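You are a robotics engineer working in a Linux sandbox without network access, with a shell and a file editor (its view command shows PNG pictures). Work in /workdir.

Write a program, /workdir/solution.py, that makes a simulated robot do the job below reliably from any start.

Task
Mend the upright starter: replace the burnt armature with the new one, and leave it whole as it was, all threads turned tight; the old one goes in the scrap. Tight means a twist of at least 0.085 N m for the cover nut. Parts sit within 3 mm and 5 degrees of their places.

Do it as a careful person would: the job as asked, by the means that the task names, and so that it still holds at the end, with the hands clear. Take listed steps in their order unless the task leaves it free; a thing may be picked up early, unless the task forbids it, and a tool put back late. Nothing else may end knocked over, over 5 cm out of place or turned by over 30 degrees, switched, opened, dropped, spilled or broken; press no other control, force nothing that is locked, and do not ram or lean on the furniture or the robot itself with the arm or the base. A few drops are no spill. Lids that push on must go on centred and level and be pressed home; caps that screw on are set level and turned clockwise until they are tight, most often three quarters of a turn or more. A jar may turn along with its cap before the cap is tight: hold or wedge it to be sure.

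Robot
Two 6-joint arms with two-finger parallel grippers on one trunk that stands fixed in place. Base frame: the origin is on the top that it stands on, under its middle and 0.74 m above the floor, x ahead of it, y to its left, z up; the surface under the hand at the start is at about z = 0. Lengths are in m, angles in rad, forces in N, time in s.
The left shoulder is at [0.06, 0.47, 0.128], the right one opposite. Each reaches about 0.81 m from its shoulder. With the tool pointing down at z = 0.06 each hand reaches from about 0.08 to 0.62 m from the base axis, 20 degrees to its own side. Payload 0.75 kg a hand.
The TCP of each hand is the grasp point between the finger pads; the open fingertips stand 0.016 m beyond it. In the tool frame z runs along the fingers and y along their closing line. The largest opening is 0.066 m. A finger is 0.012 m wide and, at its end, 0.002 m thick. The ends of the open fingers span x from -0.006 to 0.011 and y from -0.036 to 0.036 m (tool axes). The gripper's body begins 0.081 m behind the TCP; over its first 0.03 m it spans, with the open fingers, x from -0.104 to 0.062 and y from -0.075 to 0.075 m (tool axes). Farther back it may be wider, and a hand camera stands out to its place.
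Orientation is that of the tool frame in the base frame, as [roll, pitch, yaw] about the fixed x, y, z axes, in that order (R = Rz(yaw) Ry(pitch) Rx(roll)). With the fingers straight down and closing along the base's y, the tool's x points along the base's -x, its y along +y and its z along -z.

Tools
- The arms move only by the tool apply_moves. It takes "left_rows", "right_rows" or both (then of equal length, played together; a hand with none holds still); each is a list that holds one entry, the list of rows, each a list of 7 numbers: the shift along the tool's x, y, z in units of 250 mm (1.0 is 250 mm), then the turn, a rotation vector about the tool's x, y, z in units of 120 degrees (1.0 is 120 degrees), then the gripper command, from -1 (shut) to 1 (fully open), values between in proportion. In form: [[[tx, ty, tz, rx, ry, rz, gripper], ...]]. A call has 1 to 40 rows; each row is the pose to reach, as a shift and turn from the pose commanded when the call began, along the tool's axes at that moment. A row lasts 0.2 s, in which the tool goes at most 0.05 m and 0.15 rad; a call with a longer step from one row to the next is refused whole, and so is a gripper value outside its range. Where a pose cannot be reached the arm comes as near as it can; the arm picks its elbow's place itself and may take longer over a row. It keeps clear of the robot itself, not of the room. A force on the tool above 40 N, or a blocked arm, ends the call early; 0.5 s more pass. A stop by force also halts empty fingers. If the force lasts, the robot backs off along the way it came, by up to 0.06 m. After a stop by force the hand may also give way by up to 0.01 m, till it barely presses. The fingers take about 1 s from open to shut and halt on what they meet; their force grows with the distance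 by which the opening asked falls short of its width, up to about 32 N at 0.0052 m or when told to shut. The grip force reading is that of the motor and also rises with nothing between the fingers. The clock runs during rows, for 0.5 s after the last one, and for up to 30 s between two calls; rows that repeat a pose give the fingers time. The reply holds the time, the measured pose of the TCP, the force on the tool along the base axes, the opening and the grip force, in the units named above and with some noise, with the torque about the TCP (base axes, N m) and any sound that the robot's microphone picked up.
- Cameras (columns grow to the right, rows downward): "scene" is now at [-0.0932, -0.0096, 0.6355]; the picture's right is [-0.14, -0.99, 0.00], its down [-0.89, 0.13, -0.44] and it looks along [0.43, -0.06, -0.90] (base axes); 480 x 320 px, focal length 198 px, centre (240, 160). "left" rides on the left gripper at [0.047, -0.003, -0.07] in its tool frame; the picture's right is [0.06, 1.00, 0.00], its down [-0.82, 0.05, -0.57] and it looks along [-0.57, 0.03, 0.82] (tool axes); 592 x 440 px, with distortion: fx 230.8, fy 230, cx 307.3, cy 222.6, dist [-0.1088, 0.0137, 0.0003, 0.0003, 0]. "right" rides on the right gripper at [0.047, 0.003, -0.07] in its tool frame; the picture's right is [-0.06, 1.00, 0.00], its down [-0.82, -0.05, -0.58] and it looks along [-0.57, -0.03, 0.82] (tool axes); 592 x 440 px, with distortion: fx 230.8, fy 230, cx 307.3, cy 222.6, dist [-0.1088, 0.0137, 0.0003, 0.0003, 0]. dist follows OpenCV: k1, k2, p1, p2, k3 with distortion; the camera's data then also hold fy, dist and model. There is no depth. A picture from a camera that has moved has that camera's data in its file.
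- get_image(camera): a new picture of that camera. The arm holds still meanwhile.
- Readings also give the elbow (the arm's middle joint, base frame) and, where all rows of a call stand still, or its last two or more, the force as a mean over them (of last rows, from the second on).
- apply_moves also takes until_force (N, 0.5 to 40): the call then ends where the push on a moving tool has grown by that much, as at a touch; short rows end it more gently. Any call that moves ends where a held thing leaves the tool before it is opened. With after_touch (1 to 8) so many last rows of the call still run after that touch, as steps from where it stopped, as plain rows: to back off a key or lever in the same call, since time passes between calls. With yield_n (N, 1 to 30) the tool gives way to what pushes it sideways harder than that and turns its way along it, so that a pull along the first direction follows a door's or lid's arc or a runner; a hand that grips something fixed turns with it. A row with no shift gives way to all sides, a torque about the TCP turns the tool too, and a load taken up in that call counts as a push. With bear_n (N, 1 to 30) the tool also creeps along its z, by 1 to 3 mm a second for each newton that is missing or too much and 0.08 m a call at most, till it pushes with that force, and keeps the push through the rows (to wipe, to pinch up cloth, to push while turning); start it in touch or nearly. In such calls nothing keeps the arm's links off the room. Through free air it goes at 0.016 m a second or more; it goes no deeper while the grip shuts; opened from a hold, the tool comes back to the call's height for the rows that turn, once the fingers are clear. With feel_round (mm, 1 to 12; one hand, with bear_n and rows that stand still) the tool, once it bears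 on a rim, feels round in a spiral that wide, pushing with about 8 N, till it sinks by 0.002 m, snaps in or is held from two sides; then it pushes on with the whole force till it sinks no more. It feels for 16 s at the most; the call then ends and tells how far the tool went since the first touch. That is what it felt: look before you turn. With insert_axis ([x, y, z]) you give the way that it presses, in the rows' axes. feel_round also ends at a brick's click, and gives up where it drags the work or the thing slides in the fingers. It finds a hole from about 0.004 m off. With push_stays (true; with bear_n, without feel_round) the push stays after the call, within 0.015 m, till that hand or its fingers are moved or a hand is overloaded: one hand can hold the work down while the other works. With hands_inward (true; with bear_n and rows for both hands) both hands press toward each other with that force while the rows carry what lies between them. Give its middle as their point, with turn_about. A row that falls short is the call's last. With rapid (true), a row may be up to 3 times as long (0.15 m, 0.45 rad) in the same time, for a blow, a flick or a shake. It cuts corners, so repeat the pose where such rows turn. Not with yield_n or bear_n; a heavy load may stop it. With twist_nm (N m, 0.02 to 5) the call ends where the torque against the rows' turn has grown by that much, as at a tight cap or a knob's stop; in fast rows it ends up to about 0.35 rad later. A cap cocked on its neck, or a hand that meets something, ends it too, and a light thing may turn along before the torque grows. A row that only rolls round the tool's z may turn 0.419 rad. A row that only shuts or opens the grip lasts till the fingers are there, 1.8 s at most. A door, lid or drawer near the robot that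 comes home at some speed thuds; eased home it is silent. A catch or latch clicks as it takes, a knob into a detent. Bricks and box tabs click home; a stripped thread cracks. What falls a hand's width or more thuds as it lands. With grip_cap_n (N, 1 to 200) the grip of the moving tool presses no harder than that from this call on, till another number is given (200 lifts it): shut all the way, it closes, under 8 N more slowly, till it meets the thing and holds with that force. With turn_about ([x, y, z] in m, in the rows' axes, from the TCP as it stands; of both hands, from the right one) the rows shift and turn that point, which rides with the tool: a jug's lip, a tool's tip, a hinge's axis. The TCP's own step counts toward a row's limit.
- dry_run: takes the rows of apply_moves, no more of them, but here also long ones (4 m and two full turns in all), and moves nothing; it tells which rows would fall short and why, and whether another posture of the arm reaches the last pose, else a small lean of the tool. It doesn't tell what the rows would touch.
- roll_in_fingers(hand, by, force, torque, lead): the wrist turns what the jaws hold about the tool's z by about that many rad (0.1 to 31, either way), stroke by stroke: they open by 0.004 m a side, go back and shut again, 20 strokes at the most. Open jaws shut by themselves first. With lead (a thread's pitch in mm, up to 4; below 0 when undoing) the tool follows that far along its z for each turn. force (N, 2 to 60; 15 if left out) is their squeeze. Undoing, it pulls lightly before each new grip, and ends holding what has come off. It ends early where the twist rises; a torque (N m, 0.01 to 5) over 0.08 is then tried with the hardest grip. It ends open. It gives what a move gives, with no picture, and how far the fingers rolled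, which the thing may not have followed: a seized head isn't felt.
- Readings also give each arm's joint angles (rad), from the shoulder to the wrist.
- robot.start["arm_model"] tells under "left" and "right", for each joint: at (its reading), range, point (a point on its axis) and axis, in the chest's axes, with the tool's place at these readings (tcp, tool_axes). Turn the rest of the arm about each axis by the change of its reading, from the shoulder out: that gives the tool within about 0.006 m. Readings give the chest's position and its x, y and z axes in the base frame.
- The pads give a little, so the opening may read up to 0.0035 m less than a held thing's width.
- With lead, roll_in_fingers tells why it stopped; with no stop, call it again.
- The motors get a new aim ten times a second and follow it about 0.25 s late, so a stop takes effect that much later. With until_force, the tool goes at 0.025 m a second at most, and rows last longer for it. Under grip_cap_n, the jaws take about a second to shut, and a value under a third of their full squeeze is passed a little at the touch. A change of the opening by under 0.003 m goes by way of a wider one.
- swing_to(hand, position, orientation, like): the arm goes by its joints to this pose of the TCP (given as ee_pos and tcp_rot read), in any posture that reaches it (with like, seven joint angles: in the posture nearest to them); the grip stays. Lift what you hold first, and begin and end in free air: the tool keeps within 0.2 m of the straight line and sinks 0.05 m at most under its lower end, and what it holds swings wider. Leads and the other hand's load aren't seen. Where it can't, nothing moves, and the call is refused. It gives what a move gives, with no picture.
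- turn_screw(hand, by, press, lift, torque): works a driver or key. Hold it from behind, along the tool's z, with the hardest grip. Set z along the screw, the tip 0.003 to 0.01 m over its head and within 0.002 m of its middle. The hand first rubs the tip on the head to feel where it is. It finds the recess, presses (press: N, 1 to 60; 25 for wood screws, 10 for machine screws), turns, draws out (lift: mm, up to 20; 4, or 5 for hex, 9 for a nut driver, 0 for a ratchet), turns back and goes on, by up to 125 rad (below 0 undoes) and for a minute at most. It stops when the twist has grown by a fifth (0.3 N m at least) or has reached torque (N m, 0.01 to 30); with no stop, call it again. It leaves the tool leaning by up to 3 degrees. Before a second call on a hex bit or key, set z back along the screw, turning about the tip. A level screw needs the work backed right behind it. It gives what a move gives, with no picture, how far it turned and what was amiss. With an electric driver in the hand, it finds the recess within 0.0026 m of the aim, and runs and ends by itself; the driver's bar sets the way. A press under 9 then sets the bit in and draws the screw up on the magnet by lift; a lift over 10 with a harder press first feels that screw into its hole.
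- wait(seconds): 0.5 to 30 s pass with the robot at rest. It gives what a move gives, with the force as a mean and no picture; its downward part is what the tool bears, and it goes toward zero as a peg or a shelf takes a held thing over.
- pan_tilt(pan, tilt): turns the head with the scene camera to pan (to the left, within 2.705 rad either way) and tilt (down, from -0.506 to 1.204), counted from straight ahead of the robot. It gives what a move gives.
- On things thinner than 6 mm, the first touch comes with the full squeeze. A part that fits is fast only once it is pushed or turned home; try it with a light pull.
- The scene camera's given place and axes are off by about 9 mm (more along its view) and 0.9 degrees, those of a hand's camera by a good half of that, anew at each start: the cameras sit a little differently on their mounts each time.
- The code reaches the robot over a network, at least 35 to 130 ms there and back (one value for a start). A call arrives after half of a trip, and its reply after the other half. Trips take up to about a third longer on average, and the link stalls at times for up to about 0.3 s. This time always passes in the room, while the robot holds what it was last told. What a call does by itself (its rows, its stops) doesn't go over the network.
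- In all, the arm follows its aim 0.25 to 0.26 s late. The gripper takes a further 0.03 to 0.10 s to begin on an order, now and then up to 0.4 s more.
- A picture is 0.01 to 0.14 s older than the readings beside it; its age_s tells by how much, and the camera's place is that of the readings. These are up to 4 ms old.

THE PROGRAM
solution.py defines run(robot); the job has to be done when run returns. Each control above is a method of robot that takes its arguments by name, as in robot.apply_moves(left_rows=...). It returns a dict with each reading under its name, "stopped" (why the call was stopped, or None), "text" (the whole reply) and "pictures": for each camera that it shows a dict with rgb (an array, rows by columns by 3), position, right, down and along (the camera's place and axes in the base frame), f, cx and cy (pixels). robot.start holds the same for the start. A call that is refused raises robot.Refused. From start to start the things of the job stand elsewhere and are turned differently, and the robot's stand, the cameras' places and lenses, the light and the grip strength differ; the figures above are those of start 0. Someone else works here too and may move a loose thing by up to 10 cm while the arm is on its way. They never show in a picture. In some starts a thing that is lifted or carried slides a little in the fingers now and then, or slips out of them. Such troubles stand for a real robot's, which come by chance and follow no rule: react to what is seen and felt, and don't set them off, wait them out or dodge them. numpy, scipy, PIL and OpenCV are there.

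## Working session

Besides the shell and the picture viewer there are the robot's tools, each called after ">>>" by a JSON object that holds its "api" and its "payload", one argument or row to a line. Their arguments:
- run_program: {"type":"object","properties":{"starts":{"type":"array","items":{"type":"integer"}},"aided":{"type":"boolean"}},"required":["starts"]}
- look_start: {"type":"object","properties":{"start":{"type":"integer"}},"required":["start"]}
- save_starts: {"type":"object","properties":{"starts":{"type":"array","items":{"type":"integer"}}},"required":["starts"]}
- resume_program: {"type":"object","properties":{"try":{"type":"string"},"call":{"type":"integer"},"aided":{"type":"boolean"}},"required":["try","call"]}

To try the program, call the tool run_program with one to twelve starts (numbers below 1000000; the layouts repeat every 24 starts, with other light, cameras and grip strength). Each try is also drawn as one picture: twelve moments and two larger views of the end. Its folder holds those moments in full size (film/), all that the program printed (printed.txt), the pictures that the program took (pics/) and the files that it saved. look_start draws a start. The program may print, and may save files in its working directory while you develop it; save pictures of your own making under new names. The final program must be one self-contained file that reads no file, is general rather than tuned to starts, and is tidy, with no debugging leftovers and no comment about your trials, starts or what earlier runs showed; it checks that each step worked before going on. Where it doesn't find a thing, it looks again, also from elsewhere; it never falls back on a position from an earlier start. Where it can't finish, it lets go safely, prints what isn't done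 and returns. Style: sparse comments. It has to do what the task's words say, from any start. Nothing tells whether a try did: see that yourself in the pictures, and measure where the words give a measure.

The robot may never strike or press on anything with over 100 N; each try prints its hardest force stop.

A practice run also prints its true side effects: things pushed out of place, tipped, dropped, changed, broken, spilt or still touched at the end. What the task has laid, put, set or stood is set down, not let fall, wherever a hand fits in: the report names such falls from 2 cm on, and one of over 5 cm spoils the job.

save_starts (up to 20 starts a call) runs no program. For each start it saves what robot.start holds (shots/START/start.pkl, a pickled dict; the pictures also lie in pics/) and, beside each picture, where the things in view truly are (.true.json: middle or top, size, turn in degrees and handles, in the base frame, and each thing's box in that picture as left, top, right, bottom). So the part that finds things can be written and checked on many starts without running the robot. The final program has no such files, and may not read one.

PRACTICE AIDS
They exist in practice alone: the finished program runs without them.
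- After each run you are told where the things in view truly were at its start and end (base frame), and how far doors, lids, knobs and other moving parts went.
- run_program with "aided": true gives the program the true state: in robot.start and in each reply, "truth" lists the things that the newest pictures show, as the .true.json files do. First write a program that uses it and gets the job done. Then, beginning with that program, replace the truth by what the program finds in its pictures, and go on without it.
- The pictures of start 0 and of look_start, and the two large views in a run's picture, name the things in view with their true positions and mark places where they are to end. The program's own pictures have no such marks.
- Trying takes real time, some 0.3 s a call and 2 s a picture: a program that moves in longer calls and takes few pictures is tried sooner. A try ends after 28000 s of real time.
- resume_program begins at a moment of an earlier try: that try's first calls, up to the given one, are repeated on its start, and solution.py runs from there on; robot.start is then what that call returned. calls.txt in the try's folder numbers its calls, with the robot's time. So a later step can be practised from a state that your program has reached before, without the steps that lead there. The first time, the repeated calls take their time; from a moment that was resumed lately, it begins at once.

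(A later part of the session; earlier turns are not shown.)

>>> {"api": "run_program", "payload": {
  "starts": [96,97,98,99,100,101,102,103,104,105,106,107]
}}

```text
start 96: the program ran to its end; ended at 1194 s after 613 calls; force stops 0; side effects: none; picture: runs/023_start96/film.png
truly, at the start (base frame, m): starter housing middle [0.208, 0.123, 0.079], turned -69.0 degrees; starter can middle [0.208, 0.123, 0.086], turned -69.0 degrees; new armature middle [0.35, 0.058, 0.018], turned 170.0 degrees; brush plate middle [0.208, 0.123, 0.118], turned -69.0 degrees; starter end cover middle [0.208, 0.123, 0.134], turned -69.0 degrees; cover nut middle [0.196, 0.155, 0.152], turned -69.0 degrees; cover nut middle [0.221, 0.09, 0.152], turned -69.0 degrees; scrap top [0.275, -0.336, 0.004], turned -81.0 degrees; starter leaflet middle [0.48, 0.024, 0.133], turned -89.0 degrees; armature block middle [0.193, -0.132, 0.02], turned -69.0 degrees; pressure plate middle [0.363, 0.435, 0.032], turned -80.0 degrees; steel plate middle [0.223, 0.435, 0.021], turned -94.0 degrees; scrap tray middle [0.275, -0.336, 0.018], turned -81.0 degrees; ribbed plate rest middle [0.293, 0.505, 0.01], turned -90.0 degrees
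truly, at the end (base frame, m): starter housing middle [0.208, 0.123, 0.079], turned -69.0 degrees; starter can middle [0.209, 0.123, 0.086], turned -69.0 degrees; brush plate middle [0.209, 0.122, 0.118], turned -70.0 degrees; starter end cover middle [0.209, 0.122, 0.134], turned -70.0 degrees; cover nut middle [0.196, 0.155, 0.152], turned 85.0 degrees; cover nut middle [0.221, 0.09, 0.152], turned -47.0 degrees; burnt armature middle [0.283, -0.33, 0.022], turned -159.0 degrees; scrap top [0.275, -0.335, 0.004], turned -81.0 degrees; pressure plate middle [0.363, 0.435, 0.032], turned -80.0 degrees; steel plate middle [0.223, 0.435, 0.021], turned -94.0 degrees; ribbed plate rest middle [0.293, 0.505, 0.01], turned -90.0 degrees; steel plate middle [0.363, 0.575, 0.021], turned -78.0 degrees; scrap tray middle [0.275, -0.335, 0.018], turned -81.0 degrees; steel plate middle [0.223, 0.575, 0.021], turned -83.0 degrees
DONE

start 97: the program ran to its end; ended at 886 s after 337 calls; force stops 0; side effects: none; picture: runs/023_start97/film.png
truly, at the start (base frame, m): starter housing middle [0.34, -0.01, 0.079], turned -75.0 degrees; starter can middle [0.34, -0.01, 0.086], turned -75.0 degrees; new armature middle [0.137, -0.053, 0.018], turned 46.0 degrees; brush plate middle [0.34, -0.01, 0.118], turned -75.0 degrees; starter end cover middle [0.34, -0.01, 0.134], turned -75.0 degrees; cover nut middle [0.331, 0.024, 0.152], turned -75.0 degrees; cover nut middle [0.349, -0.044, 0.152], turned -75.0 degrees; scrap top [0.246, -0.384, 0.004], turned -78.0 degrees; armature block middle [0.22, -0.192, 0.02], turned -107.0 degrees; scrap tray middle [0.246, -0.384, 0.018], turned -78.0 degrees; starter leaflet middle [0.593, -0.009, 0.133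], turned -92.0 degrees; steel plate middle [0.273, 0.385, 0.021], turned -94.0 degrees; pressure plate middle [0.413, 0.385, 0.032], turned -80.0 degrees
truly, at the end (base frame, m): starter housing middle [0.34, -0.01, 0.079], turned -75.0 degrees; starter can middle [0.34, -0.01, 0.086], turned -75.0 degrees; new armature middle [0.034, -0.056, 0.018], turned 125.0 degrees; brush plate middle [0.139, 0.081, 0.008], turned -30.0 degrees; starter end cover middle [0.419, 0.141, 0.017], turned -151.0 degrees; cover nut middle [0.218, -0.042, 0.007], turned 149.0 degrees; burnt armature middle [0.251, -0.389, 0.022], turned 3.0 degrees; scrap top [0.246, -0.385, 0.004], turned -78.0 degrees; steel plate middle [0.273, 0.385, 0.021], turned -94.0 degrees; pressure plate middle [0.413, 0.385, 0.032], turned -80.0 degrees; steel plate middle [0.273, 0.525, 0.021], turned -83.0 degrees; ribbed plate rest middle [0.343, 0.455, 0.01], turned -90.0 degrees; steel plate middle [0.413, 0.525, 0.021], turned -78.0 degrees; scrap tray middle [0.246, -0.385, 0.018], turned -78.0 degrees; clutch basket middle [0.278, 0.71, 0.048], turned -90.0 degrees; armature block middle [0.22, -0.192, 0.02], turned -107.0 degrees
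303 TROUBLE no hand can move the new armature
307 TROUBLE no hand can move the new armature
311 TROUBLE no hand can move the new armature
315 TROUBLE no hand can move the new armature
319 TROUBLE no hand can move the new armature
323 TROUBLE no hand can move the new armature
327 TROUBLE no hand can move the new armature
331 TROUBLE no hand can move the new armature
FAILED no hand can move the new armature

start 98: the program ran to its end; ended at 1586 s after 831 calls; force stops 0; side effects: none; picture: runs/023_start98/film.png
truly, at the start (base frame, m): starter housing middle [0.313, 0.008, 0.079], turned -100.0 degrees; starter can middle [0.313, 0.008, 0.086], turned -100.0 degrees; new armature middle [0.144, -0.057, 0.018], turned 138.0 degrees; brush plate middle [0.313, 0.008, 0.118], turned -100.0 degrees; starter end cover middle [0.313, 0.008, 0.134], turned -100.0 degrees; cover nut middle [0.32, 0.042, 0.152], turned -100.0 degrees; cover nut middle [0.307, -0.026, 0.152], turned -100.0 degrees; scrap top [0.139, -0.241, 0.004], turned -79.0 degrees; armature block middle [0.331, -0.171, 0.02], turned -79.0 degrees; scrap tray middle [0.139, -0.241, 0.018], turned -79.0 degrees; starter leaflet middle [0.573, -0.004, 0.133], turned -78.0 degrees; steel plate middle [0.273, 0.385, 0.021], turned -94.0 degrees; pressure plate middle [0.413, 0.385, 0.032], turned -80.0 degrees
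truly, at the end (base frame, m): starter housing middle [0.314, 0.006, 0.079], turned -101.0 degrees; starter can middle [0.315, 0.006, 0.086], turned -101.0 degrees; brush plate middle [0.314, 0.006, 0.118], turned -102.0 degrees; starter end cover middle [0.315, 0.007, 0.134], turned -101.0 degrees; cover nut middle [0.321, 0.041, 0.152], turned 111.0 degrees; cover nut middle [0.307, -0.028, 0.152], turned -14.0 degrees; burnt armature middle [0.133, -0.235, 0.022], turned 174.0 degrees; scrap top [0.14, -0.241, 0.004], turned -79.0 degrees; steel plate middle [0.273, 0.385, 0.021], turned -94.0 degrees; pressure plate middle [0.413, 0.385, 0.032], turned -80.0 degrees; steel plate middle [0.273, 0.525, 0.021], turned -83.0 degrees; ribbed plate rest middle [0.343, 0.455, 0.01], turned -90.0 degrees; steel plate middle [0.413, 0.525, 0.021], turned -78.0 degrees; clutch basket middle [0.278, 0.71, 0.048], turned -90.0 degrees; armature block middle [0.331, -0.171, 0.02], turned -79.0 degrees
402 TROUBLE the new armature doesn't go home
DONE

start 99: the program ran to its end; ended at 1833 s after 943 calls; force stops 0; side effects: none; picture: runs/023_start99/film.png
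truly, at the start (base frame, m): starter housing middle [0.334, 0.027, 0.079], turned -90.0 degrees; starter can middle [0.334, 0.027, 0.086], turned -90.0 degrees; new armature middle [0.124, -0.129, 0.018], turned 168.0 degrees; brush plate middle [0.334, 0.027, 0.118], turned -90.0 degrees; starter end cover middle [0.334, 0.027, 0.134], turned -90.0 degrees; cover nut middle [0.333, 0.062, 0.152], turned -90.0 degrees; cover nut middle [0.334, -0.008, 0.152], turned -90.0 degrees; scrap top [0.207, -0.302, 0.004], turned -111.0 degrees; armature block middle [0.34, -0.14, 0.02], turned -90.0 degrees; scrap tray middle [0.207, -0.302, 0.018], turned -111.0 degrees; starter leaflet middle [0.592, -0.116, 0.133], turned -102.0 degrees; steel plate middle [0.273, 0.385, 0.021], turned -94.0 degrees; pressure plate middle [0.413, 0.385, 0.032], turned -80.0 degrees
truly, at the end (base frame, m): starter housing middle [0.344, 0.017, 0.079], turned -100.0 degrees; starter can middle [0.344, 0.016, 0.086], turned -101.0 degrees; brush plate middle [0.344, 0.016, 0.118], turned -101.0 degrees; starter end cover middle [0.344, 0.016, 0.134], turned -101.0 degrees; cover nut middle [0.351, 0.051, 0.152], turned 114.0 degrees; cover nut middle [0.338, -0.018, 0.152], turned -143.0 degrees; burnt armature middle [0.208, -0.308, 0.022], turned -20.0 degrees; scrap top [0.207, -0.302, 0.004], turned -111.0 degrees; steel plate middle [0.273, 0.385, 0.021], turned -94.0 degrees; pressure plate middle [0.413, 0.385, 0.032], turned -80.0 degrees; steel plate middle [0.273, 0.525, 0.021], turned -83.0 degrees; ribbed plate rest middle [0.343, 0.455, 0.01], turned -90.0 degrees; steel plate middle [0.413, 0.525, 0.021], turned -78.0 degrees; scrap tray middle [0.207, -0.302, 0.018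], turned -111.0 degrees; clutch basket middle [0.278, 0.71, 0.048], turned -90.0 degrees
439 TROUBLE the new armature has slipped
443 TROUBLE the right arm was stopped in row 7 (right hand): the held thing left the tool
546 TROUBLE the left arm was stopped in row 10 (left hand): the held thing left the tool
600 TROUBLE no hand can move the cover nut
DONE

start 100: the program ran to its end; ended at 1264 s after 668 calls; force stops 0; side effects: none; picture: runs/023_start100/film.png
truly, at the start (base frame, m): starter housing middle [0.331, -0.016, 0.079], turned -89.0 degrees; starter can middle [0.331, -0.016, 0.086], turned -89.0 degrees; new armature middle [0.212, -0.016, 0.018], turned 159.0 degrees; brush plate middle [0.331, -0.016, 0.118], turned -89.0 degrees; starter end cover middle [0.331, -0.016, 0.134], turned -89.0 degrees; cover nut middle [0.331, 0.019, 0.152], turned -89.0 degrees; cover nut middle [0.332, -0.051, 0.152], turned -89.0 degrees; scrap top [0.373, -0.351, 0.004], turned -73.0 degrees; armature block middle [0.184, -0.183, 0.02], turned -79.0 degrees; scrap tray middle [0.373, -0.351, 0.018], turned -73.0 degrees; starter leaflet middle [0.621, 0.001, 0.133], turned -89.0 degrees; steel plate middle [0.273, 0.385, 0.021], turned -94.0 degrees; pressure plate middle [0.413, 0.385, 0.032], turned -80.0 degrees
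truly, at the end (base frame, m): starter housing middle [0.331, -0.016, 0.079], turned -89.0 degrees; starter can middle [0.331, -0.015, 0.086], turned -90.0 degrees; brush plate middle [0.331, -0.016, 0.118], turned -90.0 degrees; starter end cover middle [0.331, -0.015, 0.134], turned -89.0 degrees; cover nut middle [0.331, 0.019, 0.152], turned -57.0 degrees; cover nut middle [0.332, -0.051, 0.152], turned -51.0 degrees; burnt armature middle [0.374, -0.35, 0.022], turned 4.0 degrees; scrap top [0.373, -0.352, 0.004], turned -73.0 degrees; steel plate middle [0.273, 0.385, 0.021], turned -94.0 degrees; pressure plate middle [0.413, 0.385, 0.032], turned -80.0 degrees; steel plate middle [0.273, 0.525, 0.021], turned -83.0 degrees; ribbed plate rest middle [0.343, 0.455, 0.01], turned -90.0 degrees; steel plate middle [0.413, 0.525, 0.021], turned -78.0 degrees; scrap tray middle [0.373, -0.352, 0.018], turned -73.0 degrees; clutch basket middle [0.278, 0.71, 0.048], turned -90.0 degrees
DONE

start 101: the program ran to its end; ended at 1213 s after 595 calls; force stops 0; side effects: none; picture: runs/023_start101/film.png
truly, at the start (base frame, m): starter housing middle [0.2, 0.008, 0.079], turned -91.0 degrees; starter can middle [0.2, 0.008, 0.086], turned -91.0 degrees; new armature middle [0.07, -0.127, 0.018], turned 109.0 degrees; brush plate middle [0.2, 0.008, 0.118], turned -91.0 degrees; starter end cover middle [0.2, 0.008, 0.134], turned -91.0 degrees; cover nut middle [0.201, 0.043, 0.152], turned -91.0 degrees; cover nut middle [0.2, -0.027, 0.152], turned -91.0 degrees; scrap top [0.28, -0.367, 0.004], turned -66.0 degrees; steel plate middle [0.363, 0.475, 0.021], turned -78.0 degrees; scrap tray middle [0.28, -0.367, 0.018], turned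 -66.0 degrees; pressure plate middle [0.363, 0.335, 0.032], turned -80.0 degrees; ribbed plate rest middle [0.293, 0.405, 0.01], turned -90.0 degrees; steel plate middle [0.223, 0.475, 0.021], turned -83.0 degrees; clutch leaflet middle [0.578, 0.66, 0.133], turned -90.0 degrees; spring and bolt board middle [0.382, 0.66, 0.013], turned -90.0 degrees; armature block middle [0.226, -0.16, 0.02], turned -95.0 degrees
truly, at the end (base frame, m): starter housing middle [0.2, 0.008, 0.079], turned -91.0 degrees; starter can middle [0.2, 0.009, 0.086], turned -91.0 degrees; brush plate middle [0.2, 0.009, 0.118], turned -91.0 degrees; starter end cover middle [0.201, 0.009, 0.134], turned -91.0 degrees; cover nut middle [0.201, 0.043, 0.152], turned 54.0 degrees; cover nut middle [0.2, -0.027, 0.152], turned 125.0 degrees; burnt armature middle [0.277, -0.358, 0.022], turned -169.0 degrees; scrap top [0.28, -0.367, 0.004], turned -66.0 degrees; steel plate middle [0.363, 0.475, 0.021], turned -78.0 degrees; pressure plate middle [0.363, 0.335, 0.032], turned -80.0 degrees; steel plate middle [0.223, 0.475, 0.021], turned -83.0 degrees; ribbed plate rest middle [0.293, 0.405, 0.01], turned -90.0 degrees; scrap tray middle [0.28, -0.367, 0.018], turned -66.0 degrees; steel plate middle [0.223, 0.335, 0.021], turned -94.0 degrees; clutch basket middle [0.228, 0.66, 0.048], turned -90.0 degrees; spring and bolt board middle [0.382, 0.66, 0.013], turned -90.0 degrees
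DONE

start 102: the program ran to its end; ended at 1382 s after 698 calls; force stops 0; side effects: none; picture: runs/023_start102/film.png
truly, at the start (base frame, m): starter housing middle [0.348, 0.058, 0.079], turned -113.0 degrees; starter can middle [0.348, 0.058, 0.086], turned -113.0 degrees; new armature middle [0.436, -0.093, 0.018], turned 154.0 degrees; brush plate middle [0.348, 0.058, 0.118], turned -113.0 degrees; starter end cover middle [0.348, 0.058, 0.134], turned -113.0 degrees; cover nut middle [0.362, 0.09, 0.152], turned -113.0 degrees; cover nut middle [0.334, 0.026, 0.152], turned -113.0 degrees; scrap top [0.274, -0.356, 0.004], turned -120.0 degrees; armature block middle [0.238, -0.171, 0.02], turned -81.0 degrees; scrap tray middle [0.274, -0.356, 0.018], turned -120.0 degrees; starter leaflet middle [0.56, -0.133, 0.133], turned -87.0 degrees; steel plate middle [0.273, 0.385, 0.021], turned -94.0 degrees; pressure plate middle [0.413, 0.385, 0.032], turned -80.0 degrees
truly, at the end (base frame, m): starter housing middle [0.348, 0.058, 0.079], turned -113.0 degrees; starter can middle [0.347, 0.059, 0.086], turned -113.0 degrees; brush plate middle [0.347, 0.058, 0.118], turned -113.0 degrees; starter end cover middle [0.347, 0.058, 0.134], turned -113.0 degrees; cover nut middle [0.362, 0.09, 0.152], turned 15.0 degrees; cover nut middle [0.334, 0.026, 0.152], turned 11.0 degrees; burnt armature middle [0.283, -0.35, 0.022], turned 162.0 degrees; scrap top [0.275, -0.354, 0.004], turned -120.0 degrees; steel plate middle [0.273, 0.385, 0.021], turned -94.0 degrees; pressure plate middle [0.413, 0.385, 0.032], turned -80.0 degrees; steel plate middle [0.273, 0.525, 0.021], turned -83.0 degrees; ribbed plate rest middle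 [0.343, 0.455, 0.01], turned -90.0 degrees; steel plate middle [0.413, 0.525, 0.021], turned -78.0 degrees; scrap tray middle [0.275, -0.354, 0.018], turned -120.0 degrees; clutch basket middle [0.278, 0.71, 0.048], turned -90.0 degrees
368 TROUBLE the left arm was stopped in row 9 (left hand): the held thing left the tool
DONE

start 103: the program ran to its end; ended at 1554 s after 807 calls; force stops 0; side effects: none; picture: runs/023_start103/film.png
truly, at the start (base frame, m): starter housing middle [0.345, -0.008, 0.079], turned -79.0 degrees; starter can middle [0.345, -0.008, 0.086], turned -79.0 degrees; new armature middle [0.17, 0.087, 0.018], turned -149.0 degrees; brush plate middle [0.345, -0.008, 0.118], turned -79.0 degrees; starter end cover middle [0.345, -0.008, 0.134], turned -79.0 degrees; cover nut middle [0.338, 0.026, 0.152], turned -79.0 degrees; cover nut middle [0.352, -0.043, 0.152], turned -79.0 degrees; scrap top [0.35, -0.311, 0.004], turned -121.0 degrees; armature block middle [0.217, -0.112, 0.02], turned -94.0 degrees; scrap tray middle [0.35, -0.311, 0.018], turned -121.0 degrees; starter leaflet middle [0.598, 0.047, 0.133], turned -97.0 degrees; steel plate middle [0.273, 0.385, 0.021], turned -94.0 degrees; pressure plate middle [0.413, 0.385, 0.032], turned -80.0 degrees
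truly, at the end (base frame, m): starter housing middle [0.345, -0.008, 0.079], turned -79.0 degrees; starter can middle [0.345, -0.008, 0.086], turned -79.0 degrees; brush plate middle [0.345, -0.008, 0.118], turned -79.0 degrees; starter end cover middle [0.346, -0.008, 0.134], turned -79.0 degrees; cover nut middle [0.338, 0.026, 0.152], turned 55.0 degrees; cover nut middle [0.351, -0.043, 0.152], turned -28.0 degrees; burnt armature middle [0.347, -0.305, 0.022], turned -33.0 degrees; scrap top [0.35, -0.311, 0.004], turned -121.0 degrees; steel plate middle [0.273, 0.385, 0.021], turned -94.0 degrees; pressure plate middle [0.413, 0.385, 0.032], turned -80.0 degrees; steel plate middle [0.273, 0.525, 0.021], turned -83.0 degrees; ribbed plate rest middle [0.343, 0.455, 0.01], turned -90.0 degrees; steel plate middle [0.413, 0.525, 0.021], turned -78.0 degrees; scrap tray middle [0.35, -0.311, 0.018], turned -121.0 degrees; clutch basket middle [0.278, 0.71, 0.048], turned -90.0 degrees
292 TROUBLE the left arm doesn't reach
DONE

start 104: the program ran to its end; ended at 1195 s after 613 calls; force stops 0; side effects: none; picture: runs/023_start104/film.png
truly, at the start (base frame, m): starter housing middle [0.218, 0.111, 0.079], turned -133.0 degrees; starter can middle [0.218, 0.111, 0.086], turned -133.0 degrees; new armature middle [0.222, -0.056, 0.018], turned 88.0 degrees; brush plate middle [0.218, 0.111, 0.118], turned -133.0 degrees; starter end cover middle [0.218, 0.111, 0.134], turned -133.0 degrees; cover nut middle [0.242, 0.137, 0.152], turned -133.0 degrees; cover nut middle [0.195, 0.085, 0.152], turned -133.0 degrees; scrap top [0.295, -0.318, 0.004], turned -112.0 degrees; armature block middle [0.38, -0.095, 0.02], turned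 -102.0 degrees; steel plate middle [0.273, 0.385, 0.021], turned -94.0 degrees; pressure plate middle [0.413, 0.385, 0.032], turned -80.0 degrees; scrap tray middle [0.295, -0.318, 0.018], turned -112.0 degrees; starter leaflet middle [0.602, -0.007, 0.133], turned -100.0 degrees; ribbed plate rest middle [0.343, 0.455, 0.01], turned -90.0 degrees; steel plate middle [0.273, 0.525, 0.021], turned -83.0 degrees; steel plate middle [0.413, 0.525, 0.021], turned -78.0 degrees
truly, at the end (base frame, m): starter housing middle [0.218, 0.111, 0.079], turned -133.0 degrees; starter can middle [0.218, 0.112, 0.086], turned -132.0 degrees; brush plate middle [0.218, 0.112, 0.118], turned -133.0 degrees; starter end cover middle [0.218, 0.112, 0.134], turned -133.0 degrees; cover nut middle [0.242, 0.137, 0.152], turned 59.0 degrees; cover nut middle [0.195, 0.085, 0.152], turned -37.0 degrees; burnt armature middle [0.296, -0.31, 0.022], turned 171.0 degrees; scrap top [0.297, -0.316, 0.004], turned -112.0 degrees; steel plate middle [0.273, 0.385, 0.021], turned -94.0 degrees; pressure plate middle [0.413, 0.385, 0.032], turned -80.0 degrees; steel plate middle [0.273, 0.525, 0.021], turned -83.0 degrees; ribbed plate rest middle [0.343, 0.455, 0.01], turned -90.0 degrees; steel plate middle [0.413, 0.525, 0.021], turned -78.0 degrees; scrap tray middle [0.297, -0.316, 0.018], turned -112.0 degrees; clutch basket middle [0.278, 0.71, 0.048], turned -90.0 degrees
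DONE

start 105: the program ran to its end; ended at 1200 s after 605 calls; force stops 0; side effects: none; picture: runs/023_start105/film.png
truly, at the start (base frame, m): starter housing middle [0.187, 0.029, 0.079], turned -61.0 degrees; starter can middle [0.187, 0.029, 0.086], turned -61.0 degrees; new armature middle [0.365, 0.074, 0.018], turned -66.0 degrees; brush plate middle [0.187, 0.029, 0.118], turned -61.0 degrees; starter end cover middle [0.187, 0.029, 0.134], turned -61.0 degrees; cover nut middle [0.17, 0.06, 0.152], turned -61.0 degrees; cover nut middle [0.205, -0.001, 0.152], turned -61.0 degrees; scrap top [0.244, -0.4, 0.004], turned -88.0 degrees; armature block middle [0.173, -0.174, 0.02], turned -80.0 degrees; scrap tray middle [0.244, -0.4, 0.018], turned -88.0 degrees; starter leaflet middle [0.579, -0.057, 0.133], turned -78.0 degrees; steel plate middle [0.273, 0.385, 0.021], turned -94.0 degrees; pressure plate middle [0.413, 0.385, 0.032], turned -80.0 degrees
truly, at the end (base frame, m): starter housing middle [0.187, 0.029, 0.079], turned -61.0 degrees; starter can middle [0.188, 0.028, 0.086], turned -60.0 degrees; brush plate middle [0.187, 0.03, 0.118], turned -61.0 degrees; starter end cover middle [0.188, 0.029, 0.134], turned -61.0 degrees; cover nut middle [0.17, 0.06, 0.152], turned -168.0 degrees; cover nut middle [0.205, -0.002, 0.152], turned 42.0 degrees; burnt armature middle [0.249, -0.403, 0.022], turned 171.0 degrees; scrap top [0.244, -0.401, 0.004], turned -88.0 degrees; steel plate middle [0.273, 0.385, 0.021], turned -94.0 degrees; pressure plate middle [0.413, 0.385, 0.032], turned -80.0 degrees; steel plate middle [0.273, 0.525, 0.021], turned -83.0 degrees; ribbed plate rest middle [0.343, 0.455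, 0.01], turned -90.0 degrees; steel plate middle [0.413, 0.525, 0.021], turned -78.0 degrees; scrap tray middle [0.244, -0.401, 0.018], turned -88.0 degrees; clutch basket middle [0.278, 0.71, 0.048], turned -90.0 degrees
DONE

start 106: the program ran to its end; ended at 1220 s after 640 calls; force stops 0; side effects: none; picture: runs/023_start106/film.png
truly, at the start (base frame, m): starter housing middle [0.197, 0.045, 0.079], turned -62.0 degrees; starter can middle [0.197, 0.045, 0.086], turned -62.0 degrees; new armature middle [0.347, -0.092, 0.018], turned 5.0 degrees; brush plate middle [0.197, 0.045, 0.118], turned -62.0 degrees; starter end cover middle [0.197, 0.045, 0.134], turned -62.0 degrees; cover nut middle [0.181, 0.076, 0.152], turned -62.0 degrees; cover nut middle [0.213, 0.014, 0.152], turned -62.0 degrees; scrap top [0.228, -0.356, 0.004], turned -71.0 degrees; starter leaflet middle [0.493, -0.054, 0.133], turned -89.0 degrees; armature block middle [0.22, -0.142, 0.02], turned -88.0 degrees; scrap tray middle [0.228, -0.356, 0.018], turned -71.0 degrees
truly, at the end (base frame, m): starter housing middle [0.197, 0.045, 0.079], turned -62.0 degrees; starter can middle [0.197, 0.046, 0.086], turned -62.0 degrees; brush plate middle [0.197, 0.045, 0.118], turned -62.0 degrees; starter end cover middle [0.197, 0.045, 0.134], turned -63.0 degrees; cover nut middle [0.181, 0.076, 0.152], turned 11.0 degrees; burnt armature middle [0.231, -0.366, 0.022], turned -172.0 degrees; scrap top [0.229, -0.357, 0.004], turned -71.0 degrees; steel plate middle [0.273, 0.435, 0.021], turned -94.0 degrees; pressure plate middle [0.413, 0.435, 0.032], turned -80.0 degrees; ribbed plate rest middle [0.343, 0.505, 0.01], turned -90.0 degrees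; steel plate middle [0.273, 0.575, 0.021], turned -83.0 degrees; scrap tray middle [0.229, -0.357, 0.018], turned -71.0 degrees; steel plate middle [0.413, 0.575, 0.021], turned -78.0 degrees
DONE

start 107: the program ran to its end; ended at 1370 s after 732 calls; force stops 0; side effects: none; picture: runs/023_start107/film.png
truly, at the start (base frame, m): starter housing middle [0.319, 0.059, 0.079], turned -91.0 degrees; starter can middle [0.319, 0.059, 0.086], turned -91.0 degrees; new armature middle [0.149, -0.003, 0.018], turned -76.0 degrees; brush plate middle [0.319, 0.059, 0.118], turned -91.0 degrees; starter end cover middle [0.319, 0.059, 0.134], turned -91.0 degrees; cover nut middle [0.32, 0.094, 0.152], turned -91.0 degrees; cover nut middle [0.319, 0.024, 0.152], turned -91.0 degrees; scrap top [0.143, -0.264, 0.004], turned -83.0 degrees; armature block middle [0.304, -0.189, 0.02], turned -104.0 degrees; starter leaflet middle [0.556, 0.088, 0.133], turned -89.0 degrees; scrap tray middle [0.143, -0.264, 0.018], turned -83.0 degrees; steel plate middle [0.273, 0.385, 0.021], turned -94.0 degrees; pressure plate middle [0.413, 0.385, 0.032], turned -80.0 degrees
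truly, at the end (base frame, m): starter housing middle [0.319, 0.059, 0.079], turned -91.0 degrees; starter can middle [0.319, 0.06, 0.086], turned -91.0 degrees; brush plate middle [0.319, 0.06, 0.118], turned -91.0 degrees; starter end cover middle [0.32, 0.059, 0.134], turned -91.0 degrees; cover nut middle [0.32, 0.094, 0.152], turned 122.0 degrees; cover nut middle [0.319, 0.024, 0.152], turned 77.0 degrees; burnt armature middle [0.145, -0.265, 0.022], turned -161.0 degrees; scrap top [0.143, -0.264, 0.004], turned -83.0 degrees; steel plate middle [0.273, 0.385, 0.021], turned -94.0 degrees; pressure plate middle [0.413, 0.385, 0.032], turned -80.0 degrees; steel plate middle [0.273, 0.525, 0.021], turned -83.0 degrees; ribbed plate rest middle [0.343, 0.455, 0.01], turned -90.0 degrees; steel plate middle [0.413, 0.525, 0.021], turned -78.0 degrees; armature block middle [0.304, -0.189, 0.02], turned -104.0 degrees; clutch basket middle [0.278, 0.71, 0.048], turned -90.0 degrees; scrap tray middle [0.143, -0.264, 0.018], turned -83.0 degrees
DONE
```

```bash
cd /workdir/src; grep -n "MARK install 5" -A50 ../runs/023_start97/out.txt | cut -c1-140
```

```text
104:296 MARK install 5 t 614.4
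105-298 spot new armature 0.00 m 0 [0.04 -0.06 0.] [0. 0. -0.] -0.34 -0.00
106-298 spot new armature 0.01 m 4 [11.52 5.87 1.7] [-4.09 5.76 4.07] -0.23 -0.03
107-301 search new armature 0.64 m 3 [-151.28 -28.84 16.48] [-27.68 86.89 27.67]
108-303 spot new armature 0.67 m 3 [-1.26 0.85 3.43] [-0.08 0.1 0.48] 0.43 -0.00
109-303 spot new armature 0.67 m 1 [-1.19 0.41 3.76] [-0.61 -0.1 0.62] 0.44 -0.01
110-303 TROUBLE no hand can move the new armature
111-307 spot new armature 0.69 m 0 [-0.07 -0.37 0.27] [-0.07 0.1 0.18] 0.43 -0.00
112-307 TROUBLE no hand can move the new armature
113-311 spot new armature 0.69 m 0 [0.28 0.26 -0.22] [0.04 -0.05 -0.11] 0.44 -0.00
114-311 TROUBLE no hand can move the new armature
115-315 spot new armature 0.64 m 0 [0.04 -0.03 -0.09] [0.02 -0.03 -0.01] 0.44 -0.00
116-315 spot new armature 0.64 m 0 [0.03 0.01 -0.1] [0.04 -0.03 -0.03] 0.44 -0.00
117-315 TROUBLE no hand can move the new armature
118-319 spot new armature 0.70 m 0 [-0.16 -0.06 0.06] [0.05 -0.08 -0.04] 0.46 -0.00
119-319 TROUBLE no hand can move the new armature
120-323 spot new armature 0.69 m 0 [0.09 0.04 -0.07] [-0.06 0.08 0.01] 0.45 -0.00
121-323 TROUBLE no hand can move the new armature
122-327 spot new armature 0.68 m 0 [-0.06 0.41 -0.18] [0.04 -0.05 0.04] 0.43 -0.00
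123-327 TROUBLE no hand can move the new armature
124-331 spot new armature 0.71 m 0 [-0.15 -0.59 0.22] [-0.07 0.1 -0.02] 0.44 -0.00
125-331 TROUBLE no hand can move the new armature
126-FAILED no hand can move the new armature
127-335 MARK end t 884.4
```

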